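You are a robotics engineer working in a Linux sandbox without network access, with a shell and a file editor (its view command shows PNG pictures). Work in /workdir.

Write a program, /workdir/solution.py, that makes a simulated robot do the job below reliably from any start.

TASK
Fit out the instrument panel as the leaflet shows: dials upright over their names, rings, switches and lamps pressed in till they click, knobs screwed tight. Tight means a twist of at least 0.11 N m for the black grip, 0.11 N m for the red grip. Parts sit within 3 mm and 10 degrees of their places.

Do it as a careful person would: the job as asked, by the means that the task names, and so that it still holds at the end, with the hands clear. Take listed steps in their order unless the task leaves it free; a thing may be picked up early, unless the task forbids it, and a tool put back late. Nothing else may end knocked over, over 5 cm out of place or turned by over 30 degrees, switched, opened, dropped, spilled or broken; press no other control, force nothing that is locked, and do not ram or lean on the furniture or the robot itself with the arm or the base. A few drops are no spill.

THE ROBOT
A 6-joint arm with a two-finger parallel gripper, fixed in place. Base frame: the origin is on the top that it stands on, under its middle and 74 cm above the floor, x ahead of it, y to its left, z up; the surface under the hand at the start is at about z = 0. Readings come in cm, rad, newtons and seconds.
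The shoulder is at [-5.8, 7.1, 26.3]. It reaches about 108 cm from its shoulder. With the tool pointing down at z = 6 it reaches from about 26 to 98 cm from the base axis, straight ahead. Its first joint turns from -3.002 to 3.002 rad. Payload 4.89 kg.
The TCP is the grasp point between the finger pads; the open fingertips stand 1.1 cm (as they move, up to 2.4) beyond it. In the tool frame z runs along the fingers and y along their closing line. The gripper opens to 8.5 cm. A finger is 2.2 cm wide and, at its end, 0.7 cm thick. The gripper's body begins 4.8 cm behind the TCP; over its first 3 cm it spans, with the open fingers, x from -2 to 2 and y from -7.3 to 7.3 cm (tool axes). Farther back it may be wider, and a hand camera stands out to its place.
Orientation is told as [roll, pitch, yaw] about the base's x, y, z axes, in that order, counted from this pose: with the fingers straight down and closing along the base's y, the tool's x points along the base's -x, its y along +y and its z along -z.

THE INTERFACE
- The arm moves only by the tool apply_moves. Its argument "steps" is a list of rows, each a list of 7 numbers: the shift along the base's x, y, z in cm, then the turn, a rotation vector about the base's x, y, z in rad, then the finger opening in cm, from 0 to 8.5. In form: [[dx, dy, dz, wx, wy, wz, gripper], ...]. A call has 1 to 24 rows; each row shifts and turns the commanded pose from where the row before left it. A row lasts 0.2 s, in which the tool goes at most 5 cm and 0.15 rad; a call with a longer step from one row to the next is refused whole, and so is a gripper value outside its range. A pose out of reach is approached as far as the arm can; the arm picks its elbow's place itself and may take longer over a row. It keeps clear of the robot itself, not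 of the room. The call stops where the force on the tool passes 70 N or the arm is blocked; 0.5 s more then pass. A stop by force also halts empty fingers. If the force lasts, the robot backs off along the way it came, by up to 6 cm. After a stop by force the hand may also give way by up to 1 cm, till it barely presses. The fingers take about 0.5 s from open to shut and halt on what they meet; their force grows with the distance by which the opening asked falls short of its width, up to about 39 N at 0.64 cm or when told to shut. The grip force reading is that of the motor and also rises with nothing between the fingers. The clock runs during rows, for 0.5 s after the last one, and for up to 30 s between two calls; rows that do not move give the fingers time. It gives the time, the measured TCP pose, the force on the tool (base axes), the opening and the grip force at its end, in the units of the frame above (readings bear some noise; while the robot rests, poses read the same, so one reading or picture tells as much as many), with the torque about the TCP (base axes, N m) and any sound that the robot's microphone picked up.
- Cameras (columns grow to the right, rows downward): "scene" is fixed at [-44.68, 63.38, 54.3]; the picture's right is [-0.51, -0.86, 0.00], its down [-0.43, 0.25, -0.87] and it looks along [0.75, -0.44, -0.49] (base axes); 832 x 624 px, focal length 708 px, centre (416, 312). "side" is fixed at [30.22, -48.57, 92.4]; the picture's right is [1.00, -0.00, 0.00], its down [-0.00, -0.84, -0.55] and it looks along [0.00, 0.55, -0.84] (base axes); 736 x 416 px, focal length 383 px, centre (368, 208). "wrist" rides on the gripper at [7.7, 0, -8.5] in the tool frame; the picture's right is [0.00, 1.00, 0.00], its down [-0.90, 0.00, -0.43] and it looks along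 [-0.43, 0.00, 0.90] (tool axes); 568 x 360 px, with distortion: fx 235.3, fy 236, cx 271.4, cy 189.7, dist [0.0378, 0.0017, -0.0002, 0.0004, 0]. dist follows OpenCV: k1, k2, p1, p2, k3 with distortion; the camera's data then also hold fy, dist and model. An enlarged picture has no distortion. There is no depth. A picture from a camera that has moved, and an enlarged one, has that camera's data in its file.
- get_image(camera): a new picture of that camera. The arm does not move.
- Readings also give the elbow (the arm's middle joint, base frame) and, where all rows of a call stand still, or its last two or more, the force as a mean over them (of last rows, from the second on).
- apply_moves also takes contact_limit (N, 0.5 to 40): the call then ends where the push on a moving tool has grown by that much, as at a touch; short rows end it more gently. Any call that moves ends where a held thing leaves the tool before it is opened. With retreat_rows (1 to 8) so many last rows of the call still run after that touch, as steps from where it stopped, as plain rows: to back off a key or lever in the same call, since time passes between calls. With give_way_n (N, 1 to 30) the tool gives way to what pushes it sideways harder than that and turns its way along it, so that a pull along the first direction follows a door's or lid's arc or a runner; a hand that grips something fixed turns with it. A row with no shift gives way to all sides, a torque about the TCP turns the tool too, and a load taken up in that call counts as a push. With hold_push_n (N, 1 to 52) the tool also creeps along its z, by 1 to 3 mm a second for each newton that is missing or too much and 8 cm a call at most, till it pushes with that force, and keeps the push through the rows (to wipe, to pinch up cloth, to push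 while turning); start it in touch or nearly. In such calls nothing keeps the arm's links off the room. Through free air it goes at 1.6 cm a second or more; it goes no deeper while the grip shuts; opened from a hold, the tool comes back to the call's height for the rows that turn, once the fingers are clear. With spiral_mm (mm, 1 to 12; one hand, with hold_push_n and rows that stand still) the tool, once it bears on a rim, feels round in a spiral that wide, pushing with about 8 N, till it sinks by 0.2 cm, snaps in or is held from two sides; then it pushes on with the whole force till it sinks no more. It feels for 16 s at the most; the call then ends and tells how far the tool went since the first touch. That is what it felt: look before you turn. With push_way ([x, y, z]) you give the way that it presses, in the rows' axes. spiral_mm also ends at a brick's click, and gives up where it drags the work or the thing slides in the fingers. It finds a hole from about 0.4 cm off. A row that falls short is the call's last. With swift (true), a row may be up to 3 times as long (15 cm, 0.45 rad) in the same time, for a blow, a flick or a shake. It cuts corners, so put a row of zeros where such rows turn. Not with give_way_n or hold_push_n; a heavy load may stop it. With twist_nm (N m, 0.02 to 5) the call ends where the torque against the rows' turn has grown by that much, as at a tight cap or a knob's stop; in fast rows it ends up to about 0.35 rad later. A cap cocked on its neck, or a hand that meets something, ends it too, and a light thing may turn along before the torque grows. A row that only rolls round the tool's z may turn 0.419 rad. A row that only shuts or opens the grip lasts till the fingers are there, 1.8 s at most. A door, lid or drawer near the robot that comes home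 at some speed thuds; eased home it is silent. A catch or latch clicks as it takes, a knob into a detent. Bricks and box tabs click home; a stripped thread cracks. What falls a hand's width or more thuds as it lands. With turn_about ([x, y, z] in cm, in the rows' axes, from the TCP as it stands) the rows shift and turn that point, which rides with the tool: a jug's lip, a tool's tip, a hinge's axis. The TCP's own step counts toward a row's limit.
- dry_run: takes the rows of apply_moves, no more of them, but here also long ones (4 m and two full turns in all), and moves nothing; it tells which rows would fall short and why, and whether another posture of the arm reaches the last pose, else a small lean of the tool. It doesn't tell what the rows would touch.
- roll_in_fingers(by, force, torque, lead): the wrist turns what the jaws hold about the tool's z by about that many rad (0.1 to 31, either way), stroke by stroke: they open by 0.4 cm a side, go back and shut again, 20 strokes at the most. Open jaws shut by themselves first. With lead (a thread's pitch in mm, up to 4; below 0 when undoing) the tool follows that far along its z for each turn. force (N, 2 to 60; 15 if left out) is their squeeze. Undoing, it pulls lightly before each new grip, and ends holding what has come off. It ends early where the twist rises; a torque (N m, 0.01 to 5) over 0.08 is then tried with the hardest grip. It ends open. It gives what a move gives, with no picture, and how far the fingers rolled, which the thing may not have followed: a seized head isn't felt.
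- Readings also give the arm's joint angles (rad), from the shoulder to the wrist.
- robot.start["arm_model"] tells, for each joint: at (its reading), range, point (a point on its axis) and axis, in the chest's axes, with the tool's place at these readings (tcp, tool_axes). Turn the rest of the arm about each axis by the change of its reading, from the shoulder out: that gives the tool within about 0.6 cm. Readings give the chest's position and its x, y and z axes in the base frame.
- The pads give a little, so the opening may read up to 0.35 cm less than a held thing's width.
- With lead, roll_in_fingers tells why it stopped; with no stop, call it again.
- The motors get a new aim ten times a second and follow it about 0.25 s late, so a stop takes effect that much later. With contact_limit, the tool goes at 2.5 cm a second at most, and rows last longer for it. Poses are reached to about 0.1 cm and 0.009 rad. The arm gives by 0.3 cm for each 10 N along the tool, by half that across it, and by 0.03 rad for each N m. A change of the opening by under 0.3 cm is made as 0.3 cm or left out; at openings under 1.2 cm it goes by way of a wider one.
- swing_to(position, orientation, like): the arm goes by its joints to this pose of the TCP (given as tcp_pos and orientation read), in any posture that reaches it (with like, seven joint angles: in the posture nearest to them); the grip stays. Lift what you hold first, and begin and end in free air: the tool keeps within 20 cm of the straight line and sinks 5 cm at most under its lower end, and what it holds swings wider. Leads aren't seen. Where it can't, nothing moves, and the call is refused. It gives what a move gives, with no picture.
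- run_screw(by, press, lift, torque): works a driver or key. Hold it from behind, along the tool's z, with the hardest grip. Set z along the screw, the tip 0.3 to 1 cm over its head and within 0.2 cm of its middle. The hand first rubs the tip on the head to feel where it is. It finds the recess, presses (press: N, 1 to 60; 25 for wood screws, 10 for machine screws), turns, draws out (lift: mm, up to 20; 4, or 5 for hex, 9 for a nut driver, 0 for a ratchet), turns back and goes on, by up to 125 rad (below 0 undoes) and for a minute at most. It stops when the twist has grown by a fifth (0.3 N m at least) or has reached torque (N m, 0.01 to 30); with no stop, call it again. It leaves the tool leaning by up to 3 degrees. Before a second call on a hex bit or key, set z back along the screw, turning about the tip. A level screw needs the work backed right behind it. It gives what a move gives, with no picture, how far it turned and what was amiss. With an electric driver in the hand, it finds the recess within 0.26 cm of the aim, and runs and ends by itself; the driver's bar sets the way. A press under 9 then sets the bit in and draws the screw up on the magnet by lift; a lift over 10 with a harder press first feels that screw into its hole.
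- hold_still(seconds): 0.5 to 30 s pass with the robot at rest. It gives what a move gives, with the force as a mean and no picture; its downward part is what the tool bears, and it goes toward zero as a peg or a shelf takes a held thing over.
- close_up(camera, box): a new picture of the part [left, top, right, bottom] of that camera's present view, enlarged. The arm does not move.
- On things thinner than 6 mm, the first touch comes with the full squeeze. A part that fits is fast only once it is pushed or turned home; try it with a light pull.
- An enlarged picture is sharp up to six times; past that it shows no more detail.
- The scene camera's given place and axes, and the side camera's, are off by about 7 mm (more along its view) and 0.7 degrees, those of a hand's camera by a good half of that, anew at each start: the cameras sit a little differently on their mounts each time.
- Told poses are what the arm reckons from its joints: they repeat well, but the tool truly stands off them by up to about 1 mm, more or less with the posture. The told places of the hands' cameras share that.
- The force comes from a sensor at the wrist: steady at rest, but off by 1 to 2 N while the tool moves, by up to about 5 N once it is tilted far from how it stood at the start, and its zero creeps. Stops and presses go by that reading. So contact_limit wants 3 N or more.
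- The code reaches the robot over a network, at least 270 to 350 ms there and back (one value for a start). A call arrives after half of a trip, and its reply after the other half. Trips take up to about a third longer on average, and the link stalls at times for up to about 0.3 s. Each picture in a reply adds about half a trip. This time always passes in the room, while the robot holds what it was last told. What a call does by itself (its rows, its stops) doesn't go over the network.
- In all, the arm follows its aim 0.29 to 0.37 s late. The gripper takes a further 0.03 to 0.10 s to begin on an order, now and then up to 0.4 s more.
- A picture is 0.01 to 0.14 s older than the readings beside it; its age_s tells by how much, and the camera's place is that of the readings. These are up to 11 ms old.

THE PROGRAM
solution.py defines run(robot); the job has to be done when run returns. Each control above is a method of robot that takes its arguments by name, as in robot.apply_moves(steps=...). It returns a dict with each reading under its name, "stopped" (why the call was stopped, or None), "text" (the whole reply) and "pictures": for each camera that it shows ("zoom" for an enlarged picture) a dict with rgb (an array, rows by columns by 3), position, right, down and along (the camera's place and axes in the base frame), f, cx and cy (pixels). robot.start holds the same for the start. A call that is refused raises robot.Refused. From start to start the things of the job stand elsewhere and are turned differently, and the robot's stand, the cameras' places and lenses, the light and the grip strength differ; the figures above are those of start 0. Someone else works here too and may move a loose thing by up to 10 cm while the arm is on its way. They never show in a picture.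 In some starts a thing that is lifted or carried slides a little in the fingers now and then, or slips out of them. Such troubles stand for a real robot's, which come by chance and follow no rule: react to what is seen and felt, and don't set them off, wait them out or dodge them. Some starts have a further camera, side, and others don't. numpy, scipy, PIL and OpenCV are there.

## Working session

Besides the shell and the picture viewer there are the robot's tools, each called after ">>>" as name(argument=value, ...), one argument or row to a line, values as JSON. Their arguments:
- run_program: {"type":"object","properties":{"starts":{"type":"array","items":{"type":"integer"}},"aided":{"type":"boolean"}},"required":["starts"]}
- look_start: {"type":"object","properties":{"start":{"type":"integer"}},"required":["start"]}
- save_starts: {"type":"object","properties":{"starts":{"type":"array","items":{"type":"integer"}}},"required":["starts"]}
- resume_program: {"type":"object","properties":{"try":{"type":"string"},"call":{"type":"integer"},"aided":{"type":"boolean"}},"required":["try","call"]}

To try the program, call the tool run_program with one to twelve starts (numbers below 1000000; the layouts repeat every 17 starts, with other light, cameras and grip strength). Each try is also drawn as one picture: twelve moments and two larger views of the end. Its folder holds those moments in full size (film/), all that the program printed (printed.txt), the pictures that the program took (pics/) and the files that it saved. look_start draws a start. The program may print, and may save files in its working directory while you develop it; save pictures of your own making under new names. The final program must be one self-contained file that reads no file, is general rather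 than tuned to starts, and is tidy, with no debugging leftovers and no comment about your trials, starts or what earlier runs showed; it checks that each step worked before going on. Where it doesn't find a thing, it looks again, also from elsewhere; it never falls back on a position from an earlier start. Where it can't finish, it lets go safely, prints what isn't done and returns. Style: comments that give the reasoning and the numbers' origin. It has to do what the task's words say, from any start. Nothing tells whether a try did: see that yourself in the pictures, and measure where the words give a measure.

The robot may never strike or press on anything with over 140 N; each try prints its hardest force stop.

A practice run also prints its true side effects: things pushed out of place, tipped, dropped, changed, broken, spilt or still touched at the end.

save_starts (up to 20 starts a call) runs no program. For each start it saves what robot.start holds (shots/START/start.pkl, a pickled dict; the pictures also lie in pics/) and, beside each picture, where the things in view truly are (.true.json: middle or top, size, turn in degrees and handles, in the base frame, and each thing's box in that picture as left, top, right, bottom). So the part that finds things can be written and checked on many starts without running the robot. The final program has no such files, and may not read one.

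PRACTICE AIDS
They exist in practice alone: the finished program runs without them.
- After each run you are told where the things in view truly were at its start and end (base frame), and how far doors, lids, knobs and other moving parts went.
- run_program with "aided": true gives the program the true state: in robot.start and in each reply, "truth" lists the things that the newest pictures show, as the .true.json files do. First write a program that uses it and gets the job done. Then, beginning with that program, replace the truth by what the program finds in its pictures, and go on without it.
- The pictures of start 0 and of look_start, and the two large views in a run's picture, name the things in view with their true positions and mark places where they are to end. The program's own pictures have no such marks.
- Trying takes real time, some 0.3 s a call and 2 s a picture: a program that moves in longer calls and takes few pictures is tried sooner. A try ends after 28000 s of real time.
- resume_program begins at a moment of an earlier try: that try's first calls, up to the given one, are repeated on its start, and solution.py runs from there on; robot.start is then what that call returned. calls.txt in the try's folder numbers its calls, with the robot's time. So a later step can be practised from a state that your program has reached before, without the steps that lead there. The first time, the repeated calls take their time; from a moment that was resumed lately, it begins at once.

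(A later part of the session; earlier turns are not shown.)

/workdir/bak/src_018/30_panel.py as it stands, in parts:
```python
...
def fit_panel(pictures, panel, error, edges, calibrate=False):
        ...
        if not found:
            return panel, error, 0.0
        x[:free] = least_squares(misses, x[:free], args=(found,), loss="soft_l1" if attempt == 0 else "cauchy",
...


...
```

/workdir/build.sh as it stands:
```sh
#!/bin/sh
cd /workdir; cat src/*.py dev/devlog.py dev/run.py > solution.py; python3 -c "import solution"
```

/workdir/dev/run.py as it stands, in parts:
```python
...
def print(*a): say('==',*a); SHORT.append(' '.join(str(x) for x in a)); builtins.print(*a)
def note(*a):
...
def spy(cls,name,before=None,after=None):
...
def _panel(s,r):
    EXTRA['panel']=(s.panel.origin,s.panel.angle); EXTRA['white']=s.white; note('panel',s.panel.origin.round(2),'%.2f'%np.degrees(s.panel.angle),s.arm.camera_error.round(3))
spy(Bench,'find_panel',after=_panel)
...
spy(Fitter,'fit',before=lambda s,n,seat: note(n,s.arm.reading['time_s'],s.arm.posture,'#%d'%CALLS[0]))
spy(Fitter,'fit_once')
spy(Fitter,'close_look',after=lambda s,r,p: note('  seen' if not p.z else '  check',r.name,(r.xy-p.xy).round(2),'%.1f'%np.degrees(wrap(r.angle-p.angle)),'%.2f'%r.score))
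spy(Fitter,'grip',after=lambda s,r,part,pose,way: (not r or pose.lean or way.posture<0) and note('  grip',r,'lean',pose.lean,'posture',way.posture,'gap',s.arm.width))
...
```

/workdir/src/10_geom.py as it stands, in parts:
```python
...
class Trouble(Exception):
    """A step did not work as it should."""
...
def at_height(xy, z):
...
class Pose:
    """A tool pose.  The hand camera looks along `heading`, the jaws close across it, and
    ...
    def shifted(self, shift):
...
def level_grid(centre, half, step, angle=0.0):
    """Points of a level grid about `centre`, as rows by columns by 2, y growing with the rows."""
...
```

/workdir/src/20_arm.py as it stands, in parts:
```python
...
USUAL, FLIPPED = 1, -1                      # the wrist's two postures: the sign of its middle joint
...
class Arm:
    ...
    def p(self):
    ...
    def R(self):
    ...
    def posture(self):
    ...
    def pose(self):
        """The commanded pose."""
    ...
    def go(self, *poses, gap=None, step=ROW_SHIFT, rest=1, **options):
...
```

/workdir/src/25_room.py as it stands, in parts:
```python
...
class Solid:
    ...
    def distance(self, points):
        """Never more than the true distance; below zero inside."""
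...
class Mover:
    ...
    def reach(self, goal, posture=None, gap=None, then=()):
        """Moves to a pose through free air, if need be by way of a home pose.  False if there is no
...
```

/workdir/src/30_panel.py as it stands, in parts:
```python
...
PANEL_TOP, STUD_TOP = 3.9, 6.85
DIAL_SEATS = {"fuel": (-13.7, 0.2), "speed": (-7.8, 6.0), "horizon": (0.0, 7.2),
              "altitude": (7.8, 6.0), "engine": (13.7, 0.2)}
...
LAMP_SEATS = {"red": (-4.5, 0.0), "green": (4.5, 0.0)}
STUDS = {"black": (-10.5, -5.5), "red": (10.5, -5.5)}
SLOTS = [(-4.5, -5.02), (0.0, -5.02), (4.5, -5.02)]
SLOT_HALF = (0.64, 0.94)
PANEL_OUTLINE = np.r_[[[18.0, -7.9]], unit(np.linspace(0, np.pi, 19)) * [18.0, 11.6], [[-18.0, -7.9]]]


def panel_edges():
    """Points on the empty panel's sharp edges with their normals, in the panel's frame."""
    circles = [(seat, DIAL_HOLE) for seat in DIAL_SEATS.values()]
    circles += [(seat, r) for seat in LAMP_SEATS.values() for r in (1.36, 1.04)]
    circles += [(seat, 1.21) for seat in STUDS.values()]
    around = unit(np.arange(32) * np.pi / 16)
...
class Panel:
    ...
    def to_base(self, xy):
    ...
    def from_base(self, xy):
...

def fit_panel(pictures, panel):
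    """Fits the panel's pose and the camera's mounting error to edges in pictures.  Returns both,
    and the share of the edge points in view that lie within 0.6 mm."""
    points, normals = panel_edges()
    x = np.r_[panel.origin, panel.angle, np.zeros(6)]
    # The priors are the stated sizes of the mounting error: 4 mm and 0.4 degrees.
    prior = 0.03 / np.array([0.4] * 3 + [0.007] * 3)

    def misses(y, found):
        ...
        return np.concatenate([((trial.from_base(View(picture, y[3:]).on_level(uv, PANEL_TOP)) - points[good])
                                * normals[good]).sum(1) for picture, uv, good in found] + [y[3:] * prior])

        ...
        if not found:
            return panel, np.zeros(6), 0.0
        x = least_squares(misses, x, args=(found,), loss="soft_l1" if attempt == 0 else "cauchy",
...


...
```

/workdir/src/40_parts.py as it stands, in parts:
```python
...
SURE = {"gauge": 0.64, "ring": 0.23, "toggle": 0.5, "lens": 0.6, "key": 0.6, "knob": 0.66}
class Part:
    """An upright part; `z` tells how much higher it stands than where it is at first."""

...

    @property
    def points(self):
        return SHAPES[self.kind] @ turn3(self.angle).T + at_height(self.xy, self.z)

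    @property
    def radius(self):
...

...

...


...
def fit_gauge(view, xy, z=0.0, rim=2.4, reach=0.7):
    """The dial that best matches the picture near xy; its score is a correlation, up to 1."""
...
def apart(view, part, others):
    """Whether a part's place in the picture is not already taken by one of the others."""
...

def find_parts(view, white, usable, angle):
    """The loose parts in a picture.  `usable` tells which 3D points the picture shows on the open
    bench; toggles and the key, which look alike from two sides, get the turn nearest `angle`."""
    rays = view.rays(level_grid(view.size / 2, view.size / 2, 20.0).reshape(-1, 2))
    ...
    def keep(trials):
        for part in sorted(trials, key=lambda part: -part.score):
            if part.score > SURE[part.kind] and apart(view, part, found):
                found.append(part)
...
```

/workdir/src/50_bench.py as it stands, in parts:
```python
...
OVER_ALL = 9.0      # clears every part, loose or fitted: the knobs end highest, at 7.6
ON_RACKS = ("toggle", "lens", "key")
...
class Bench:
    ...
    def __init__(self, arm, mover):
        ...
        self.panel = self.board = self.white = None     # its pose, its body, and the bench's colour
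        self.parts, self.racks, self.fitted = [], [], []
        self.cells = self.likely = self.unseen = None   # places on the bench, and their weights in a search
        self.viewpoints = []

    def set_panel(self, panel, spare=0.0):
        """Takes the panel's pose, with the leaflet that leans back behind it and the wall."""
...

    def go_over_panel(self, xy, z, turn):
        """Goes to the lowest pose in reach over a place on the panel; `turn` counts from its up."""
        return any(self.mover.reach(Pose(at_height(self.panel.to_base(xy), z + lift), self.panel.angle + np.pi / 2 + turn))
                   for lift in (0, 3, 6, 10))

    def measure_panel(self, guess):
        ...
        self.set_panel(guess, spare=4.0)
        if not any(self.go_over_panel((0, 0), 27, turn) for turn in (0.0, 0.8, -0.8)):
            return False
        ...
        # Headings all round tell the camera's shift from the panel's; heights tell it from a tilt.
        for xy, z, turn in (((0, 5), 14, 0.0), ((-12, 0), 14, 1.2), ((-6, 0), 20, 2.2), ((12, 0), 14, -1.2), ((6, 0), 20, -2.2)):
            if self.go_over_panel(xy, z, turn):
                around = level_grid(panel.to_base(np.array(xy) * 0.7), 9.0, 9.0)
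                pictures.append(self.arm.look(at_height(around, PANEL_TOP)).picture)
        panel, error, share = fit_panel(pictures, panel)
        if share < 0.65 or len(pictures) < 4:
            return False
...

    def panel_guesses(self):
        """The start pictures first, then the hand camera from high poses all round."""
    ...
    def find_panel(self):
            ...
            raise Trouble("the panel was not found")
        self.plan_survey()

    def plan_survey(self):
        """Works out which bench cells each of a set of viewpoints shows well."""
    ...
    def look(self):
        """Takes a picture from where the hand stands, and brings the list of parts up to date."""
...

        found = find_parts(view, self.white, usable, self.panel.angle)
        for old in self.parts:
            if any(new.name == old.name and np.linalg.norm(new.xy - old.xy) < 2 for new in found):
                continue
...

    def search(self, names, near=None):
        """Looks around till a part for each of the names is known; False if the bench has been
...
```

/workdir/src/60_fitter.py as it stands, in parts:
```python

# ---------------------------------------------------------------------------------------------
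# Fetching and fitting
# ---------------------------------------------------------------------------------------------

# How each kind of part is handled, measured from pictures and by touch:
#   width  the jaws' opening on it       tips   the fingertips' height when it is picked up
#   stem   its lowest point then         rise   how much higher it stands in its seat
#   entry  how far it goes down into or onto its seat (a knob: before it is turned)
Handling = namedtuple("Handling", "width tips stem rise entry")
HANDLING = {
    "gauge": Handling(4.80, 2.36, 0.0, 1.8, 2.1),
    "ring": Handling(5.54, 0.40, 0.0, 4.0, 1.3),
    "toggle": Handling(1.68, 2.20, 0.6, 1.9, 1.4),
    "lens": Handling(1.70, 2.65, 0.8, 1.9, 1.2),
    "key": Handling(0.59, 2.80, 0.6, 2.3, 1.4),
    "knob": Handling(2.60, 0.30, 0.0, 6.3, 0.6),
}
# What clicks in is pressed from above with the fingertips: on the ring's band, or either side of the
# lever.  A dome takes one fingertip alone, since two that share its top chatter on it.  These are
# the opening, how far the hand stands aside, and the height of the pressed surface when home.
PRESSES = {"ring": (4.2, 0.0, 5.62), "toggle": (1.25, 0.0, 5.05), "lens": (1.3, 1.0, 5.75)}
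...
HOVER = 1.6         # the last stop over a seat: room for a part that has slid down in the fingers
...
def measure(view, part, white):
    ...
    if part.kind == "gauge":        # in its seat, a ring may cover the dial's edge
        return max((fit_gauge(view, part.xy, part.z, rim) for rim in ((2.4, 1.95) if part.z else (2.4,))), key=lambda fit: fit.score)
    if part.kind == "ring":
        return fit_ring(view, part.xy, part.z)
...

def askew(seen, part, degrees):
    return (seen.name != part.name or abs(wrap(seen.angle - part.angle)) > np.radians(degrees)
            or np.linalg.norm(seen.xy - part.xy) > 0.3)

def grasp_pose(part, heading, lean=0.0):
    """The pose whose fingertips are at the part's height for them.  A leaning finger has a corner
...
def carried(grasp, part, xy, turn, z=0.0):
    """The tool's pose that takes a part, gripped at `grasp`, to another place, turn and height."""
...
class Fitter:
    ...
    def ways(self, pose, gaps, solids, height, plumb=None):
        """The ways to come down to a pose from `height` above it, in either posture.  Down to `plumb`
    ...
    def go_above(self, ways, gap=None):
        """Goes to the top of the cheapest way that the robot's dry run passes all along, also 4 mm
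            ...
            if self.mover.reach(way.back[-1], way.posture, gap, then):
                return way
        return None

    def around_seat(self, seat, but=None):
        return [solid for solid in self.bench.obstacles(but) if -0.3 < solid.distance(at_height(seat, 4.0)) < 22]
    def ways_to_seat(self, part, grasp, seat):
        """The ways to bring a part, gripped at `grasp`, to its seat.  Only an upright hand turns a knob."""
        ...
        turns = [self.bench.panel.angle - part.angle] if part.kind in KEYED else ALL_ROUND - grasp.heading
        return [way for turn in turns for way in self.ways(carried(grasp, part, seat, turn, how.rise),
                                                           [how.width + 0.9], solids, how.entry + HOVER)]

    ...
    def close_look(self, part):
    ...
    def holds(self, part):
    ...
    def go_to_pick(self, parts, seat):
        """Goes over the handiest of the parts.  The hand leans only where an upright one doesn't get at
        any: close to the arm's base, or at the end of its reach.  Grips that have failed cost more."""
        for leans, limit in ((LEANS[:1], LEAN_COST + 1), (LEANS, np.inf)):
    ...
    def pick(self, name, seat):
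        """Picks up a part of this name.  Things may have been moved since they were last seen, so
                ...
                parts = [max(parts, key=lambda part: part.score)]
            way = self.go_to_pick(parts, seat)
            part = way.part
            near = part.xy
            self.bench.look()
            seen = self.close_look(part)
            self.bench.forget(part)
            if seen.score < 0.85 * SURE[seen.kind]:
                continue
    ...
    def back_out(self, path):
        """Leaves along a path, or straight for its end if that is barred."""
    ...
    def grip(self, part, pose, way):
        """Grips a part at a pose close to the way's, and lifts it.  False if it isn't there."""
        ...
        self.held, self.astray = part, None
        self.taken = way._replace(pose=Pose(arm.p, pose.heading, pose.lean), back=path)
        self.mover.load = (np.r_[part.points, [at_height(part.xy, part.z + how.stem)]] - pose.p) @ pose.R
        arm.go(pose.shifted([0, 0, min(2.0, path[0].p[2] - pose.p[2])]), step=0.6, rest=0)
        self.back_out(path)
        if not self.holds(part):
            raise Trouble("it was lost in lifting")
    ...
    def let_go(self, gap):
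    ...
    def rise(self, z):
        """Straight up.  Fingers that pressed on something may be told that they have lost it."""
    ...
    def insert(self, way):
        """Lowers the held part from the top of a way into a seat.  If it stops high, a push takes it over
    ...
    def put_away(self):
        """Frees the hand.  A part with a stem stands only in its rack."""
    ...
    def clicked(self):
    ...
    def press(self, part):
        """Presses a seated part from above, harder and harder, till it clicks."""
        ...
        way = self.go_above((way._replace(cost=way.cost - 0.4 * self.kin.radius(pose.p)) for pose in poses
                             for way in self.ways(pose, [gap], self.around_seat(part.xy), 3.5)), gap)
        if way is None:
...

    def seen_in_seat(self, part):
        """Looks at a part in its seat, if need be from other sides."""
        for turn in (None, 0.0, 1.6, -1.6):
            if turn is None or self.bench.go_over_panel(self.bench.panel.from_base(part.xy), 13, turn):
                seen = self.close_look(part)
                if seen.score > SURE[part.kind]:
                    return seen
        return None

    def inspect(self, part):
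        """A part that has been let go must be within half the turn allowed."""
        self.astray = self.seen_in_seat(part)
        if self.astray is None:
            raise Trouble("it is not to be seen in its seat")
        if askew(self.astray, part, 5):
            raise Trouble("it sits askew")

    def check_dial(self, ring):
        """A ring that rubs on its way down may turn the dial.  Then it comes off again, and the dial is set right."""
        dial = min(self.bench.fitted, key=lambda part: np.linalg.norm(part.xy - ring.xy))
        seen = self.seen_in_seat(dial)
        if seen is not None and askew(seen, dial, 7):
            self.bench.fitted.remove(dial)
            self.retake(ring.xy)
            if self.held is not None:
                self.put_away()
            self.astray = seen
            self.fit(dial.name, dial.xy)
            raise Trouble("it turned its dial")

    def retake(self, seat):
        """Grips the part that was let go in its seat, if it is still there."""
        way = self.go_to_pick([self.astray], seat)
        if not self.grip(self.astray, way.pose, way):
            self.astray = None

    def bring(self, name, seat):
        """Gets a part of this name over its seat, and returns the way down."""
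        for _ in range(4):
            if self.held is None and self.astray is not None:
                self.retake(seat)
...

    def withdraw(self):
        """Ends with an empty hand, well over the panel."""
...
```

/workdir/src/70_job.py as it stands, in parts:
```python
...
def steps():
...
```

```bash
cd /workdir && cp -r src bak/src_030 && python3 - <<'E'
import re
def sub(f,a,b):
    s=open(f).read(); assert s.count(a)==1,(f,a,s.count(a)); open(f,'w').write(s.replace(a,b))
# panel fit with a known mounting
f='src/30_panel.py'
sub(f,'''def fit_panel(pictures, panel):
    """Fits the panel's pose and the camera's mounting error to edges in pictures.  Returns both,
    and the share of the edge points in view that lie within 0.6 mm."""
    points, normals = panel_edges()
    x = np.r_[panel.origin, panel.angle, np.zeros(6)]
    # The priors are the stated sizes of the mounting error: 4 mm and 0.4 degrees.
    prior = 0.03 / np.array([0.4] * 3 + [0.007] * 3)
''','''def fit_panel(pictures, panel, error, doubt):
    """Fits the panel's pose and the camera's mounting error to edges in pictures.  The error so far
    may be off by `doubt` times its stated size, 4 mm and 0.4 degrees.  Returns both, and the share
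    of the edge points in view that lie within 0.6 mm."""
    points, normals = panel_edges()
    x = np.r_[panel.origin, panel.angle, error]
    prior = 0.03 / (doubt * np.array([0.4] * 3 + [0.007] * 3))
''')
sub(f,"+ [y[3:] * prior])","+ [(y[3:] - error) * prior])")
sub(f,"return panel, np.zeros(6), 0.0","return panel, error, 0.0")
sub(f,'''SLOT_HALF = (0.64, 0.94)
''','''SLOT_HALF = (0.64, 0.94)
# The leaflet's steps in their order: which part goes where on the panel.
STEPS = ([(name + " gauge", seat) for name, seat in DIAL_SEATS.items()]
         + [("bezel ring", seat) for seat in DIAL_SEATS.values()]
         + [("toggle", seat) for seat in SLOTS]
         + [(name + " lens", seat) for name, seat in LAMP_SEATS.items()]
         + [(name + " knob", seat) for name, seat in STUDS.items()]
         + [("starter key", (0.0, 0.0))])
''')
f='src/40_parts.py'
sub(f,'''def find_parts(view, white, usable, angle):
    """The loose parts in a picture.  `usable` tells which 3D points the picture shows on the open
    bench; toggles and the key, which look alike from two sides, get the turn nearest `angle`."""''',
'''def find_parts(view, white, names, usable, angle):
    """The loose parts of these names in a picture.  `usable` tells which 3D points the picture shows on
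    the open bench; toggles and the key, which look alike from two sides, get the turn nearest `angle`."""''')
sub(f,"if part.score > SURE[part.kind] and apart(view, part, found):","if part.name in names and part.score > SURE[part.kind] and apart(view, part, found):")
f='src/50_bench.py'
sub(f,'''        self.parts, self.racks, self.fitted = [], [], []
''','''        self.flipped = None                             # its pose as the arm reckons it with the wrist flipped
        self.left = list(STEPS)
        self.parts, self.racks, self.fitted = [], [], []
''')
sub(f,'''    def go_over_panel(self, xy, z, turn):
        """Goes to the lowest pose in reach over a place on the panel; `turn` counts from its up."""
        return any(self.mover.reach(Pose(at_height(self.panel.to_base(xy), z + lift), self.panel.angle + np.pi / 2 + turn))
                   for lift in (0, 3, 6, 10))
''','''    def go_over_panel(self, xy, z, turn, posture=None):
        """Goes to the lowest pose in reach over a place on the panel; `turn` counts from its up."""
        heading = self.panel.angle + np.pi / 2 + turn
        return any(self.mover.reach(Pose(at_height(self.panel.to_base(xy), z + lift), heading), posture) for lift in (0, 3, 6, 10))

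    def panel_pictures(self, stops, posture):
        return [self.arm.look(at_height(level_grid(self.panel.to_base(np.array(xy) * 0.7), 9.0, 9.0), PANEL_TOP)).picture
                for xy, z, turn in stops if self.go_over_panel(xy, z, turn, posture)]
''')
sub(f,"self.go_over_panel((0, 0), 27, turn) for","self.go_over_panel((0, 0), 27, turn, USUAL) for")
sub(f,'''        for xy, z, turn in (((0, 5), 14, 0.0), ((-12, 0), 14, 1.2), ((-6, 0), 20, 2.2), ((12, 0), 14, -1.2), ((6, 0), 20, -2.2)):
            if self.go_over_panel(xy, z, turn):
                around = level_grid(panel.to_base(np.array(xy) * 0.7), 9.0, 9.0)
                pictures.append(self.arm.look(at_height(around, PANEL_TOP)).picture)
        panel, error, share = fit_panel(pictures, panel)
''','''        pictures += self.panel_pictures([((0, 5), 14, 0.0), ((-12, 0), 14, 1.2), ((-6, 0), 20, 2.2),
                                         ((12, 0), 14, -1.2), ((6, 0), 20, -2.2)], USUAL)
        panel, error, share = fit_panel(pictures, panel, np.zeros(6), 1.0)
''')
sub(f,'''    def panel_guesses(self):''','''    def measure_flipped(self):
        """What the joints' readings are off by acts the other way round with the wrist flipped, and the
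        seats have less than 1 mm of play.  So the panel is measured in that posture too, from low down."""
        pictures = self.panel_pictures([((0, -2), 11, 0.0), ((-11, -2), 11, 1.2), ((11, -2), 11, -1.2)], FLIPPED)
        panel, _, share = fit_panel(pictures, self.panel, self.arm.camera_error, 0.02)
        self.flipped = panel if share > 0.65 else self.panel

    def drift(self, xy, posture):
        """How far off its usual place the arm reckons a place on the panel, in a posture."""
        panel = self.panel if posture == USUAL else self.flipped
        return at_height(panel.to_base(self.panel.from_base(xy)) - xy[:2], 0.0)

    def panel_guesses(self):''')
sub(f,'''        self.plan_survey()

''','''        self.measure_flipped()
        self.plan_survey()

''')
sub(f,'''        found = find_parts(view, self.white, usable, self.panel.angle)
        for old in self.parts:
            if any(''','''        found = find_parts(view, self.white, self.wanted, usable, self.panel.angle)
        for old in self.parts:
            if old.name not in self.wanted or any(''')
sub(f,'''    def set_panel(self''','''    @property
    def wanted(self):
        return [name for name, _ in self.left]

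    def set_panel(self''')
sub(f,'''    def search(self, names''','''    def forget_around(self, xy):
        self.parts = [part for part in self.parts if np.linalg.norm(part.xy - xy) > 10]
        self.racks = [rack for rack in self.racks if rack.distance(at_height(xy, 1.0)) > 5]

    def search(self, names''')
f='src/60_fitter.py'
sub(f,'''        return max((fit_gauge(view, part.xy, part.z, rim) for rim in ((2.4, 1.95) if part.z else (2.4,))), key=lambda fit: fit.score)
''','''        return fit_gauge(view, part.xy, part.z, 1.95 if part.z else 2.4)
''')
sub(f,'''def askew(seen, part, degrees):
''','''def askew(seen, part, degrees):
    """A seat leaves a part no room to shift, but one that stands high on the rim looks 0.7 cm off and more."""
''')
sub(f,"np.linalg.norm(seen.xy - part.xy) > 0.3)","np.linalg.norm(seen.xy - part.xy) > 0.6)")
sub(f,'''    def around_seat(self''','''    def ways_on_panel(self, pose, gap, solids, height):
        for way in self.ways(pose, [gap], solids, height):
            drift = self.bench.drift(pose.p, way.posture)
            yield way._replace(pose=pose.shifted(drift), back=[step.shifted(drift) for step in way.back])

    def around_seat(self''')
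sub(f,'''self.ways(carried(grasp, part, seat, turn, how.rise),
                                                           [how.width + 0.9], solids, how.entry + HOVER)]''','''self.ways_on_panel(carried(grasp, part, seat, turn, how.rise),
                                                                    how.width + 0.9, solids, how.entry + HOVER)]''')
sub(f,"self.ways(pose, [gap], self.around_seat(part.xy), 3.5)), gap)","self.ways_on_panel(pose, gap, self.around_seat(part.xy), 3.5)), gap)")
sub(f,'''Grips that have failed cost more."""''','''Grips that have failed cost more.  Returns
        the way, or None."""''')
sub(f,'''                return way
        raise Trouble("there is no way to grip it")
''','''                return way
        return None
''')
sub(f,'''            way = self.go_to_pick(parts, seat)
            part = way.part
''','''            way = self.go_to_pick(parts, seat)
            if way is None:     # the part, or what seems to be in the way, may have been misread
                near = parts[0].xy
                self.bench.forget_around(near)
                continue
            part = way.part
''')
sub(f,"seen.score < 0.85 * SURE[seen.kind]","seen.score < 0.92 * SURE[seen.kind]")
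sub(f,'''        self.taken = way._replace(pose=Pose(arm.p, pose.heading, pose.lean), back=path)
        self.mover.load = (np.r_[part.points, [at_height(part.xy, part.z + how.stem)]] - pose.p) @ pose.R
        arm.go(pose.shifted([0, 0, min(2.0, path[0].p[2] - pose.p[2])]), step=0.6, rest=0)
        self.back_out(path)
''','''        # A part in a rack or seat pulls the hand to its middle, and is drawn out from there so as not to rub.
        pull = (arm.p - pose.p) @ pose.R[:, 1] * pose.R[:, 1]
        self.taken = way._replace(pose=Pose(arm.p - pull, pose.heading, pose.lean), back=path)
        self.mover.load = (np.r_[part.points, [at_height(part.xy, part.z + how.stem)]] - pose.p) @ pose.R
        drawn = pose.shifted(pull + [0, 0, min(2.0, path[0].p[2] - pose.p[2])])
        arm.go(pose.shifted(pull), drawn, step=0.6, rest=0)
        self.back_out([step.shifted(pull) for step in path])
''')
s=open(f).read()
a=s.index('    def seen_in_seat'); b=s.index('    def withdraw')
s=s[:a]+'''    def seen_in_seat(self, part):
        """Looks at a part in its seat; in glare or shade also from other sides, and takes the best look."""
        looks = [self.close_look(part)]
        for turn in (0.0, 1.6, -1.6):
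            if looks[-1].score < SURE[part.kind] and self.bench.go_over_panel(self.bench.panel.from_base(part.xy), 13, turn):
                looks.append(self.close_look(part))
        best = max(looks, key=lambda seen: seen.score)
        return best if best.score > 0.7 * SURE[part.kind] else None

    def inspect(self, part):
        """A part that has been let go must be within half the turn allowed."""
        self.astray = self.seen_in_seat(part)
        if self.astray is None:
            raise Trouble("it is not to be seen in its seat")
        if askew(self.astray, part, 5):
            raise Trouble("it sits askew")

    def check_dial(self, seat):
        """A ring that rubs on its way down may turn the dial.  Then it comes off again, and the dial's
        step is taken up anew."""
        dial = min(self.bench.fitted, key=lambda part: np.linalg.norm(part.xy - seat))
        seen = self.seen_in_seat(dial)
        if seen is not None and askew(seen, dial, 7):
            self.retake(seat)
            if self.held is not None:
                self.put_away()
            self.astray = seen
            self.bench.fitted.remove(dial)
            self.bench.left.insert(0, (dial.name, self.bench.left[0][1]))
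            raise Trouble("it turned its dial")

    def retake(self, seat):
        """Grips the part that was let go in its seat, if it is still there."""
        way = self.go_to_pick([self.astray], seat)
        if way is None:
            raise Trouble("there is no way to take it out again")
        part = Part(way.part.name, seat + self.bench.drift(seat, way.posture)[:2], way.part.angle, way.part.score, way.part.z)
        if not self.grip(part, grasp_pose(part, way.pose.heading, way.pose.lean), way):
            self.astray = None

    def bring(self, name, seat):
        """Gets a part of this name over its seat, and returns the way down."""
        for _ in range(4):
            if self.held is None and self.astray is not None:
                self.retake(seat)
            if self.held is None:
                self.pick(name, seat)
            if self.held.name == name:
                way = self.go_above(way for way in self.ways_to_seat(self.held, self.taken.pose, seat)
                                    if way.posture == self.arm.posture or self.held.kind in ON_RACKS)
                if way is not None and self.holds(self.held):
                    return way
            self.put_away()
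        raise Trouble("its seat is out of reach")

    def fit(self, name, seat):
        way = self.bring(name, seat)
        part = Part(name, seat, self.bench.panel.angle, self.held.score, HANDLING[self.held.kind].rise)
        self.arm.heard = ""
        self.insert(way)
        if part.kind == "knob":
            self.screw(way)
        else:
            self.astray = part
            self.let_go(way.gap)
            self.rise(OVER_ALL + 1.5)
            if part.kind not in PRESSES:
                self.inspect(part)
            elif not self.clicked():
                if part.kind == "ring":
                    self.check_dial(seat)
                self.press(part)
        self.astray, self.tried = None, []
        self.bench.fitted.append(part)

    def work(self):
        """Does the steps in their order, with four tries for each.  After a trouble the part is gripped
        anew, which also mends a grip gone askew."""
        troubles = []
        while self.bench.left:
            name, seat = step = self.bench.left[0]
            try:
                self.fit(name, self.bench.panel.to_base(seat))
                self.bench.left.pop(0)
            except Trouble:
                troubles.append(step)
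                if troubles.count(step) == 4:
                    raise
                if self.held is not None:
                    with suppress(Trouble):
                        self.put_away()

'''+s[b:]
open(f,'w').write(s)
open('src/70_job.py','w').write('''

# ---------------------------------------------------------------------------------------------
# The job
# ---------------------------------------------------------------------------------------------

def run(robot):
    fitter = Fitter(robot)
    bench = fitter.bench
    try:
        bench.find_panel()
        bench.search(bench.wanted)
        fitter.work()
    except Trouble as trouble:
        print(f"Stopped at the {bench.wanted[0]}: {trouble}.")
    finally:
        fitter.withdraw()
        print("Not fitted: " + ", ".join(bench.wanted) + "." if bench.left else "The panel is fitted out.")
''')
f='dev/run.py'
sub(f,"spy(Fitter,'fit_once')\n","spy(Bench,'forget_around',before=lambda s,xy: note('  !! no way',xy.round(1)))\n")
sub(f,"s.arm.camera_error.round(3))","s.arm.camera_error.round(3),'flipped',s.drift(s.panel.origin,FLIPPED)[:2].round(2),'%.2f'%np.degrees(s.flipped.angle-s.panel.angle))")
E
./build.sh; cat dev/fake.py | head -80
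```

```text
# kinematic stand-in to exercise the planners offline
from prod import *
from lay import truth, frame
class Fake:
    class Refused(Exception): pass
    def __init__(s,n):
        s.start=pickle.load(open(f'/workdir/shots/{n}/start.pkl','rb')); s.K=Kinematics(s.start)
        s.p=np.array(s.start['tcp_pos'],float); s.R=tool_axes(s.start['orientation']); s.post=1; s.gap=8.5; s.t=0; s.width=0; s.swings=0
    def reply(s):
        pose=Pose(s.p,np.arctan2(-s.R[0,1],s.R[1,1]),np.arctan2(s.R[2,0],-s.R[2,2])); q=s.K.joints(pose,s.post)
        return {'tcp_pos':s.p.tolist(),'orientation':Rotation.from_matrix(s.R@FINGERS_DOWN).as_euler('xyz').tolist(),'contact_force':[0,0,0],'finger_gap':max(s.gap,s.width),'joint angles':list(q if q is not None else [0,0,0,1,0,s.post,0]),'stopped':None,'text':'heard: snap','time_s':round(s.t,1)}
    def apply_moves(s,steps,**k):
        assert len(steps)<=24
        if k.get('contact_limit')==5 and abs(steps[-1][2])<.14 and len(steps)<24:
            s.p=s.p+np.array(steps)[:,:3].sum(0)+[0,0,.6]; s.t+=1+.2*len(steps); return s.reply()|{'stopped':'touch'}
        for r in steps:
            assert np.linalg.norm(r[:3])<=5 and np.linalg.norm(r[3:6])<=.15,r
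            s.p=s.p+r[:3]; s.R=Rotation.from_rotvec(r[3:6]).as_matrix()@s.R; s.gap=r[6]; s.t+=.2
        s.t+=1; return s.reply()
    def dry_run(s,steps): return {'text':'every row is in reach'}
    def swing_to(s,position,orientation,like):
        s.p=np.array(position); s.R=tool_axes(orientation); s.post=1 if like[5]>0 else -1; s.t+=3; s.swings+=1/3; return s.reply()
    def roll_in_fingers(s,**k):
        r=s.reply(); r['text']='fingers rolled: 30\nstopped: rose to the torque'; s.width=0; s.gap=3.8; return s.reply()|{'text':r['text']}
def trial(n,shuffle=None):
    R=Fake(n); F=Fitter(R); B=F.bench; T=truth(n); o,X,Y,a=frame(T); P=Panel(o-10*Y,a)
    F.arm.go(F.arm.pose.at(38)); B.set_panel(P); B.board=prism(P.to_base(PANEL_OUTLINE),0,PANEL_TOP); B.plan_survey()
    B.parts=[Part(t['name'],t['centre'][:2],np.radians(t['yaw']),1) for t in T]+[Part('red knob',P.to_base((-41.5,8)),0,1),Part('black knob',P.to_base((40.6,9)),0,1)]
    B.racks=[block(P.to_base((x,10)),a,(6.8,1.55),0,2) for x in (-32,32)]
    if n==9: B.parts=[p for p in B.parts if p.name!='speed gauge']+[Part('speed gauge',(0.89,15.73),-1.5,1)]
    if shuffle: shuffle(B)
    B.look=lambda:None
    def cl(part): R.width=HANDLING[part.kind].width; return Part(part.name,part.xy,part.angle,1,part.z)
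    F.close_look=cl; lg=F.let_go
    def let_go(g): R.width=0; lg(g)
    F.let_go=let_go; F.touch_down=lambda z: F.arm.go(F.arm.pose.at(z+.55)) or True; F.inspect=F.check_dial=lambda p:None; out=[]
    g=F.grip
    def grip(part,pose,way): out.append('%s%s%s(%.1f)'%(part.kind[0],'F' if way.posture<0 else '','~%.2f'%pose.lean if pose.lean else '',way.cost)); return g(part,pose,way)
    F.grip=grip; sw=F.mover.swing; sd=F.put_away
    def swing():
        out.append('SW' if F.held else 'sw'); return sw()
    F.mover.swing=swing
    def set_down(): out.append('DOWN'); sd()
    F.put_away=set_down
    for name,s in steps():
        try: F.fit(name,P.to_base(s))
        except Trouble as e: out.append('!!%s: %s'%(name,e)); F.let_go(8); F.arm.go(F.arm.pose.at(13))
    return 'swings %d t %d '%(round(R.swings),R.t)+' '.join(out)
if __name__=='__main__':
    import time,builtins
    pr=builtins.print; builtins.print=lambda *a,**k:None
    for n in (map(int,sys.argv[1].split(',')) if len(sys.argv)>1 else range(17)):
        t=time.time(); r=trial(n); pr(n,'%.0fs'%(time.time()-t),r)
```

```bash
cd /workdir/dev && python3 - <<'E'
s=open('fake.py').read()
s=s.replace("B.plan_survey()","B.flipped=P; B.plan_survey()").replace("for name,s in steps():","for name,s in STEPS:")
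open('fake.py','w').write(s)
E
timeout 500 python3 fake.py 0,7,13 | cut -c1-400
```

```text
0 8s swings 5 t 625 g(0.2) sw gF(0.5) sw g(0.6) g(0.1) g(0.1) r(0.1) r(0.1) r(0.1) r(0.1) sw rF(0.5) sw t~0.20(4.1) t~0.20(4.3) t~0.20(3.5) l(0.1) l(0.1) k(4.6) DOWN sw kF(0.5) kF(0.1) kF(0.3)
7 9s swings 3 t 589 g(0.2) g(0.1) g(0.1) g(0.1) g(0.1) r(0.1) r(0.1) r(0.1) r(0.1) sw rF(0.5) sw t~0.20(4.1) t~0.20(4.3) t~0.20(3.5) l(0.1) l(0.1) k(4.6) DOWN sw kF(0.5) kF(0.1) kF(0.3)
13 8s swings 5 t 633 g(0.2) g(0.1) g(0.1) g(0.1) sw gF(0.5) rF(0.1) rF(0.2) rF(0.2) rF(0.1) rF~-0.50(4.2) tF~0.20(4.0) sw t~0.20(5.1) t~0.20(3.6) l(0.1) sw lF(0.5) kF(0.1) sw k(4.8) DOWN sw kF(0.5) kF(0.1)
```

>>> run_program(
  starts=[5028,5022,6001,6002,6004,6011],
  aided=true,
)

```text
start 5028: the program ran to its end; ended at 1569 s after 682 calls; force stops 0; side effects: none; picture: runs/031_start5028/film.png
truly, at the start (base frame, cm): fuel gauge middle [33.8, 35.0, 1.7], turned -76.0 degrees; speed gauge middle [12.4, 32.3, 1.7], turned -88.0 degrees; horizon gauge middle [34.0, 46.1, 1.7], turned -85.0 degrees; altitude gauge middle [27.3, 53.5, 1.7], turned -26.0 degrees; engine gauge middle [20.3, 41.6, 1.7], turned -82.0 degrees; starter key middle [43.5, -22.0, 2.6], turned -90.0 degrees; bezel ring middle [17.2, -5.2, 0.8], turned -90.0 degrees; bezel ring middle [22.8, -14.2, 0.8], turned -70.0 degrees; bezel ring middle [19.4, -34.1, 0.8], turned -101.0 degrees; bezel ring middle [39.1, -9.9, 0.8], turned -62.0 degrees; bezel ring middle [29.2, -26.5, 0.8], turned -66.0 degrees; toggle middle [43.5, 46.5, 2.6], turned -90.0 degrees; toggle middle [43.5, 42.0, 2.6], turned -90.0 degrees; toggle middle [43.5, 37.5, 2.6], turned -90.0 degrees; red lens middle [43.5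, -26.5, 2.4], turned -90.0 degrees; green lens middle [43.5, -17.5, 2.4], turned -90.0 degrees
truly, at the end (base frame, cm): fuel gauge middle [33.8, 23.7, 3.5], turned -91.0 degrees; speed gauge middle [39.4, 17.8, 3.5], turned -89.0 degrees; horizon gauge middle [40.7, 10.0, 3.5], turned -91.0 degrees; altitude gauge middle [39.5, 2.3, 3.5], turned -89.0 degrees; engine gauge middle [33.6, -3.7, 3.5], turned -89.0 degrees; starter key middle [33.5, 9.9, 4.9], turned -90.0 degrees; bezel ring middle [39.5, 2.2, 4.8], turned 0.0 degrees; bezel ring middle [40.7, 10.0, 4.8], turned 19.0 degrees; bezel ring middle [33.7, -3.7, 4.8], turned -10.0 degrees; bezel ring middle [33.7, 23.7, 4.8], turned 43.0 degrees; bezel ring middle [39.5, 17.8, 4.8], turned 67.0 degrees; toggle middle [28.5, 14.5, 4.5], turned -91.0 degrees; toggle middle [28.5, 5.5, 4.5], turned -90.0 degrees; toggle middle [28.5, 10.0, 4.5], turned -90.0 degrees; red lens middle [33.5, 14.5, 4.3], turned -60.0 degrees; green lens middle [33.5, 5.5, 4.3], turned -90.0 degrees
The panel is fitted out.

start 5022: the program ran to its end; ended at 1446 s after 661 calls; force stops 0; side effects: none; picture: runs/031_start5022/film.png
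truly, at the start (base frame, cm): fuel gauge middle [25.4, 35.5, 1.7], turned -33.0 degrees; speed gauge middle [10.5, 31.1, 1.7], turned -50.0 degrees; horizon gauge middle [7.5, 40.2, 1.7], turned -56.0 degrees; altitude gauge middle [-10.0, 34.3, 1.7], turned -2.0 degrees; engine gauge middle [0.9, 32.8, 1.7], turned -48.0 degrees; starter key middle [60.5, 1.0, 2.6], turned -45.0 degrees; bezel ring middle [34.1, -6.7, 0.8], turned -53.0 degrees; bezel ring middle [42.4, -11.2, 0.8], turned -27.0 degrees; bezel ring middle [50.2, -25.0, 0.8], turned -28.0 degrees; bezel ring middle [47.1, 1.1, 0.8], turned -44.0 degrees; bezel ring middle [58.9, -6.5, 0.8], turned -59.0 degrees; toggle middle [12.0, 49.5, 2.6], turned -45.0 degrees; toggle middle [15.2, 46.3, 2.6], turned -45.0 degrees; toggle middle [18.4, 43.1, 2.6], turned -45.0 degrees; red lens middle [63.6, -2.1, 2.4], turned -45.0 degrees; green lens middle [57.3, 4.2, 2.4], turned -45.0 degrees
truly, at the end (base frame, cm): fuel gauge middle [21.3, 26.4, 3.5], turned -45.0 degrees; speed gauge middle [29.5, 26.4, 3.5], turned -46.0 degrees; horizon gauge middle [35.9, 21.7, 3.5], turned -45.0 degrees; altitude gauge middle [40.6, 15.3, 3.5], turned -45.0 degrees; engine gauge middle [40.6, 7.1, 3.5], turned -46.0 degrees; starter key middle [30.8, 16.6, 4.9], turned -45.0 degrees; bezel ring middle [40.6, 7.1, 4.8], turned 7.0 degrees; bezel ring middle [21.2, 26.4, 4.8], turned -11.0 degrees; bezel ring middle [40.5, 15.3, 4.8], turned -27.0 degrees; bezel ring middle [35.9, 21.7, 4.8], turned -15.0 degrees; bezel ring middle [29.5, 26.4, 4.8], turned 15.0 degrees; toggle middle [27.2, 13.1, 4.5], turned -46.0 degrees; toggle middle [30.4, 9.9, 4.5], turned -45.0 degrees; toggle middle [24.0, 16.3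, 4.5], turned -46.0 degrees; red lens middle [27.6, 19.8, 4.3], turned 0.0 degrees; green lens middle [33.9, 13.4, 4.3], turned -60.0 degrees
The panel is fitted out.

start 6001: the program ran to its end; ended at 1450 s after 623 calls; force stops 0; side effects: none; picture: runs/031_start6001/film.png
truly, at the start (base frame, cm): fuel gauge middle [17.8, 33.2, 1.7], turned -15.0 degrees; speed gauge middle [6.8, 28.2, 1.7], turned -63.0 degrees; horizon gauge middle [7.6, 44.9, 1.7], turned -54.0 degrees; altitude gauge middle [-6.5, 31.5, 1.7], turned 14.0 degrees; engine gauge middle [0.2, 38.3, 1.7], turned -49.0 degrees; starter key middle [60.5, 1.0, 2.6], turned -45.0 degrees; bezel ring middle [29.4, -10.7, 0.8], turned -30.0 degrees; bezel ring middle [46.8, -11.3, 0.8], turned -19.0 degrees; bezel ring middle [52.5, -21.3, 0.8], turned -76.0 degrees; bezel ring middle [47.0, 1.6, 0.8], turned -44.0 degrees; bezel ring middle [54.9, -5.8, 0.8], turned -30.0 degrees; toggle middle [12.0, 49.5, 2.6], turned -45.0 degrees; toggle middle [15.2, 46.3, 2.6], turned -45.0 degrees; toggle middle [18.4, 43.1, 2.6], turned -45.0 degrees; red lens middle [63.6, -2.1, 2.4], turned -45.0 degrees; green lens middle [57.3, 4.2, 2.4], turned -45.0 degrees
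truly, at the end (base frame, cm): fuel gauge middle [21.3, 26.5, 3.5], turned -44.0 degrees; speed gauge middle [29.6, 26.3, 3.5], turned -45.0 degrees; horizon gauge middle [35.9, 21.7, 3.5], turned -44.0 degrees; altitude gauge middle [40.5, 15.4, 3.5], turned -48.0 degrees; engine gauge middle [40.6, 7.0, 3.5], turned -44.0 degrees; starter key middle [30.8, 16.7, 4.9], turned -45.0 degrees; bezel ring middle [40.6, 7.1, 4.8], turned 45.0 degrees; bezel ring middle [35.9, 21.7, 4.8], turned -20.0 degrees; bezel ring middle [40.5, 15.3, 4.8], turned -61.0 degrees; bezel ring middle [21.2, 26.4, 4.8], turned -28.0 degrees; bezel ring middle [29.5, 26.4, 4.8], turned 62.0 degrees; toggle middle [27.2, 13.1, 4.5], turned -46.0 degrees; toggle middle [30.4, 9.9, 4.5], turned -45.0 degrees; toggle middle [24.0, 16.3, 4.5], turned -45.0 degrees; red lens middle [27.6, 19.8, 4.3], turned 0.0 degrees; green lens middle [33.9, 13.4, 4.3], turned 0.0 degrees
The panel is fitted out.

start 6002: the program ran to its end; ended at 1470 s after 648 calls; force stops 0; side effects: none; picture: runs/031_start6002/film.png
truly, at the start (base frame, cm): fuel gauge middle [39.7, 31.5, 1.7], turned -77.0 degrees; speed gauge middle [18.2, 21.8, 1.7], turned -89.0 degrees; horizon gauge middle [34.3, 42.6, 1.7], turned -80.0 degrees; altitude gauge middle [16.7, 51.8, 1.7], turned -14.0 degrees; engine gauge middle [12.7, 38.9, 1.7], turned -82.0 degrees; starter key middle [43.5, -22.0, 2.6], turned -90.0 degrees; bezel ring middle [19.2, -3.7, 0.8], turned -75.0 degrees; bezel ring middle [22.0, -18.1, 0.8], turned -111.0 degrees; bezel ring middle [13.8, -28.8, 0.8], turned -97.0 degrees; bezel ring middle [35.2, -14.0, 0.8], turned -81.0 degrees; bezel ring middle [26.8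, -27.9, 0.8], turned -81.0 degrees; toggle middle [43.5, 46.5, 2.6], turned -90.0 degrees; toggle middle [43.5, 42.0, 2.6], turned -90.0 degrees; toggle middle [43.5, 37.5, 2.6], turned -90.0 degrees; red lens middle [43.5, -26.5, 2.4], turned -90.0 degrees; green lens middle [43.5, -17.5, 2.4], turned -90.0 degrees
truly, at the end (base frame, cm): fuel gauge middle [33.7, 23.7, 3.5], turned -89.0 degrees; speed gauge middle [39.5, 17.8, 3.5], turned -90.0 degrees; horizon gauge middle [40.7, 10.0, 3.5], turned -90.0 degrees; altitude gauge middle [39.5, 2.3, 3.5], turned -90.0 degrees; engine gauge middle [33.7, -3.7, 3.5], turned -90.0 degrees; starter key middle [33.5, 10.0, 4.9], turned -90.0 degrees; bezel ring middle [33.7, -3.7, 4.8], turned -75.0 degrees; bezel ring middle [40.7, 10.0, 4.8], turned -21.0 degrees; bezel ring middle [39.5, 2.2, 4.8], turned -81.0 degrees; bezel ring middle [33.7, 23.7, 4.8], turned 54.0 degrees; bezel ring middle [39.5, 17.8, 4.8], turned 9.0 degrees; toggle middle [28.5, 14.5, 4.5], turned -90.0 degrees; toggle middle [28.5, 10.0, 4.5], turned -90.0 degrees; toggle middle [28.5, 5.5, 4.5], turned -90.0 degrees; red lens middle [33.5, 14.5, 4.3], turned -45.0 degrees; green lens middle [33.5, 5.5, 4.3], turned -60.0 degrees
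The panel is fitted out.

start 6004: the program ran to its end; ended at 1508 s after 652 calls; force stops 0; side effects: none; picture: runs/031_start6004/film.png
truly, at the start (base frame, cm): fuel gauge middle [76.3, -28.9, 1.7], turned -153.0 degrees; speed gauge middle [77.0, -11.8, 1.7], turned 164.0 degrees; horizon gauge middle [85.3, -29.4, 1.7], turned 155.0 degrees; altitude gauge middle [98.4, -18.5, 1.7], turned -101.0 degrees; engine gauge middle [89.6, -11.4, 1.7], turned 170.0 degrees; starter key middle [23.0, -38.5, 2.6], turned -180.0 degrees; bezel ring middle [42.2, -8.5, 0.8], turned 145.0 degrees; bezel ring middle [25.2, -10.0, 0.8], turned -148.0 degrees; bezel ring middle [24.8, -20.5, 0.8], turned -143.0 degrees; bezel ring middle [31.0, -30.2, 0.8], turned -175.0 degrees; bezel ring middle [18.0, -30.9, 0.8], turned 159.0 degrees; toggle middle [91.5, -38.5, 2.6], turned -180.0 degrees; toggle middle [87.0, -38.5, 2.6], turned -180.0 degrees; toggle middle [82.5, -38.5, 2.6], turned -180.0 degrees; red lens middle [18.5, -38.5, 2.4], turned -180.0 degrees; green lens middle [27.5, -38.5, 2.4], turned -180.0 degrees
truly, at the end (base frame, cm): fuel gauge middle [68.7, -28.7, 3.5], turned -179.0 degrees; speed gauge middle [62.8, -34.5, 3.5], turned -179.0 degrees; horizon gauge middle [55.0, -35.7, 3.5], turned -180.0 degrees; altitude gauge middle [47.2, -34.5, 3.5], turned -180.0 degrees; engine gauge middle [41.3, -28.7, 3.5], turned 180.0 degrees; starter key middle [55.0, -28.5, 4.9], turned -180.0 degrees; bezel ring middle [62.8, -34.5, 4.8], turned 146.0 degrees; bezel ring middle [41.3, -28.7, 4.8], turned -178.0 degrees; bezel ring middle [47.2, -34.5, 4.8], turned -99.0 degrees; bezel ring middle [68.7, -28.7, 4.8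], turned -175.0 degrees; bezel ring middle [55.0, -35.7, 4.8], turned -127.0 degrees; toggle middle [50.5, -23.5, 4.5], turned 180.0 degrees; toggle middle [55.0, -23.5, 4.5], turned 180.0 degrees; toggle middle [59.5, -23.5, 4.5], turned -180.0 degrees; red lens middle [59.5, -28.5, 4.3], turned -90.0 degrees; green lens middle [50.5, -28.5, 4.3], turned -135.0 degrees
The panel is fitted out.

start 6011: the program ran to its end; ended at 1426 s after 631 calls; force stops 0; side effects: none; picture: runs/031_start6011/film.png
truly, at the start (base frame, cm): fuel gauge middle [34.6, 73.5, 1.7], turned -68.0 degrees; speed gauge middle [26.7, 75.4, 1.7], turned -93.0 degrees; horizon gauge middle [33.2, 83.2, 1.7], turned -96.0 degrees; altitude gauge middle [26.3, 91.8, 1.7], turned -61.0 degrees; engine gauge middle [15.1, 80.9, 1.7], turned -136.0 degrees; starter key middle [43.5, 18.0, 2.6], turned -90.0 degrees; bezel ring middle [17.9, 25.6, 0.8], turned -111.0 degrees; bezel ring middle [19.8, 15.7, 0.8], turned -109.0 degrees; bezel ring middle [34.4, 5.8, 0.8], turned -91.0 degrees; bezel ring middle [31.8, 24.0, 0.8], turned -63.0 degrees; bezel ring middle [35.6, 14.6, 0.8], turned -86.0 degrees; toggle middle [43.5, 86.5, 2.6], turned -90.0 degrees; toggle middle [43.5, 82.0, 2.6], turned -90.0 degrees; toggle middle [43.5, 77.5, 2.6], turned -90.0 degrees; red lens middle [43.5, 13.5, 2.4], turned -90.0 degrees; green lens middle [43.5, 22.5, 2.4], turned -90.0 degrees
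truly, at the end (base frame, cm): fuel gauge middle [33.8, 63.7, 3.5], turned -89.0 degrees; speed gauge middle [39.6, 57.8, 3.5], turned -91.0 degrees; horizon gauge middle [40.8, 50.0, 3.5], turned -90.0 degrees; altitude gauge middle [39.5, 42.2, 3.5], turned -90.0 degrees; engine gauge middle [33.7, 36.4, 3.5], turned -90.0 degrees; starter key middle [33.4, 50.0, 4.9], turned -90.0 degrees; bezel ring middle [39.5, 42.2, 4.8], turned -82.0 degrees; bezel ring middle [33.7, 36.3, 4.8], turned -49.0 degrees; bezel ring middle [40.7, 50.0, 4.8], turned 14.0 degrees; bezel ring middle [33.7, 63.7, 4.8], turned -78.0 degrees; bezel ring middle [39.5, 57.8, 4.8], turned 5.0 degrees; toggle middle [28.5, 45.5, 4.5], turned -90.0 degrees; toggle middle [28.5, 50.0, 4.5], turned -90.0 degrees; toggle middle [28.5, 54.5, 4.5], turned -89.0 degrees; red lens middle [33.5, 54.5, 4.3], turned -45.0 degrees; green lens middle [33.5, 45.5, 4.3], turned -30.0 degrees
The panel is fitted out.
```

```bash
cd /workdir; dev/odd.sh 031; head -qn1 runs/031_*/short.txt; python3 dev/post.py | grep ^031 | cut -c1-200; grep -h "check" runs/031_start5028/short.txt
```

```text
== 031_start5022
   [bezel ring #219]  grip False lean 0.0 posture 1 gap 6.88
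   [toggle 799.7 #462]  in 0.37 [ 0.12 -0.01]  
   [red lens #492]  shove from z 7.99
   [black knob #560]  put away 2.56
== 031_start5028
   [altitude gauge #125]  shove from z 8.18
   [altitude gauge #125]  spiral from z 7.62
   [engine gauge #153]  shove from z 8.15
   [engine gauge #153]  spiral from z 8.06
   [bezel ring #182]  shove from z 7.51
   [bezel ring #182]  spiral from z 7.41
   [bezel ring #217]  shove from z 7.47
   [bezel ring #217]  spiral from z 6.84
   [bezel ring #252]  caught True
   [bezel ring #252]  in 0.46 [0.  0.1]  
   [red lens #501]  shove from z 8.11
   [red lens #501]  spiral from z 8.11
   [black knob #572]  shove from z 9.49
   [red knob #598]  put away 2.65
== 031_start6001
   [horizon gauge #106]  shove from z 8.01
   [horizon gauge #106]  spiral from z 6.66
   [altitude gauge #138]  shove from z 6.70
   [altitude gauge #138]  spiral from z 6.69
   [altitude gauge #138]  caught True
   [altitude gauge #138]  in 0.47 [-0.01  0.15]  
   [red knob #562]  shove from z 9.42
   [starter key #590]  shove from z 8.33
   [starter key #590]  spiral from z 8.33
   [starter key #590]  caught True
   [starter key #590]  in 1.07 [ 0.2  -0.11]  
== 031_start6002
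   [red knob #550]  put away 2.65
   [red knob #550]  grip False lean 0.0 posture -1 gap 3.89
== 031_start6004
   [speed gauge #79]  grip False lean 0.0 posture 1 gap 6.12
   [black knob #532]  put away 2.65
   [red knob #577]  put away 2.65
   [red knob #577]  shove from z 9.40
== 031_start6011
   [toggle 623.1 #357]  shove from z 6.96
   [toggle 623.1 #357]  spiral from z 6.95
   [toggle 623.1 #357]  caught True
   [toggle 623.1 #357]  in 0.64 [ 0.08 -0.03]  
   [red knob #551]  put away 2.56
   [starter key #598]  shove from z 9.26
   [starter key #598]  spiral from z 9.26
   [starter key #598]  caught True
   [starter key #598]  in 0.48 [-0.13 -0.12]  
  swing True 
  swing True 
  swing True 
  swing True 
  swing True 
  swing True 
031_start5022 g True  U chk (9, [0.05, -0.05]) F chk (1, [0.05, 0.14]) F in (5, [0.02, -0.01]) spirals {1: 0, -1: 0}
031_start5028 g True  U chk (5, [0.14, 0.0]) F chk (6, [0.15, 0.35]) F in (11, [0.0, 0.05]) spirals {1: 1, -1: 4}
031_start6001 g True  U chk (8, [0.0, 0.0]) F chk (2, [0.04, 0.05]) F in (5, [0.02, -0.01]) spirals {1: 2, -1: 1}
031_start6002 g True  U chk (1, [0.05, 0.0]) F chk (9, [-0.05, 0.0]) F in (15, [0.0, -0.02]) spirals {1: 0, -1: 0}
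031_start6004 g True  U chk (10, [-0.02, 0.05]) F chk (1, [0.0, 0.0]) F in (1, [-0.01, 0.05]) spirals {1: 0, -1: 0}
031_start6011 g True  U chk (10, [0.05, 0.0]) F chk (1, [0.0, 0.05]) F in (1, [0.0, -0.07]) spirals {1: 2, -1: 0}
  check fuel gauge [ 0.09 -0.09] -0.6 0.98
  check speed gauge [0.09 0.  ] -0.9 0.97
  check horizon gauge [0.14 0.  ] 0.7 0.99
  check altitude gauge [0.14 0.  ] 0.7 0.87
  check engine gauge [0.26 0.35] 1.1 0.97
  check fuel gauge [-0.14  0.3 ] -0.7 0.97
  check speed gauge [-0.14  0.49] 0.6 0.96
  check horizon gauge [0.14 0.35] -1.0 0.96
  check altitude gauge [0.7  0.35] -169.6 0.33
  check altitude gauge [0.16 0.26] 0.7 0.70
  check engine gauge [0.21 0.35] 1.2 0.96
  check starter key [-0.04  0.23] 0.0 0.99
```

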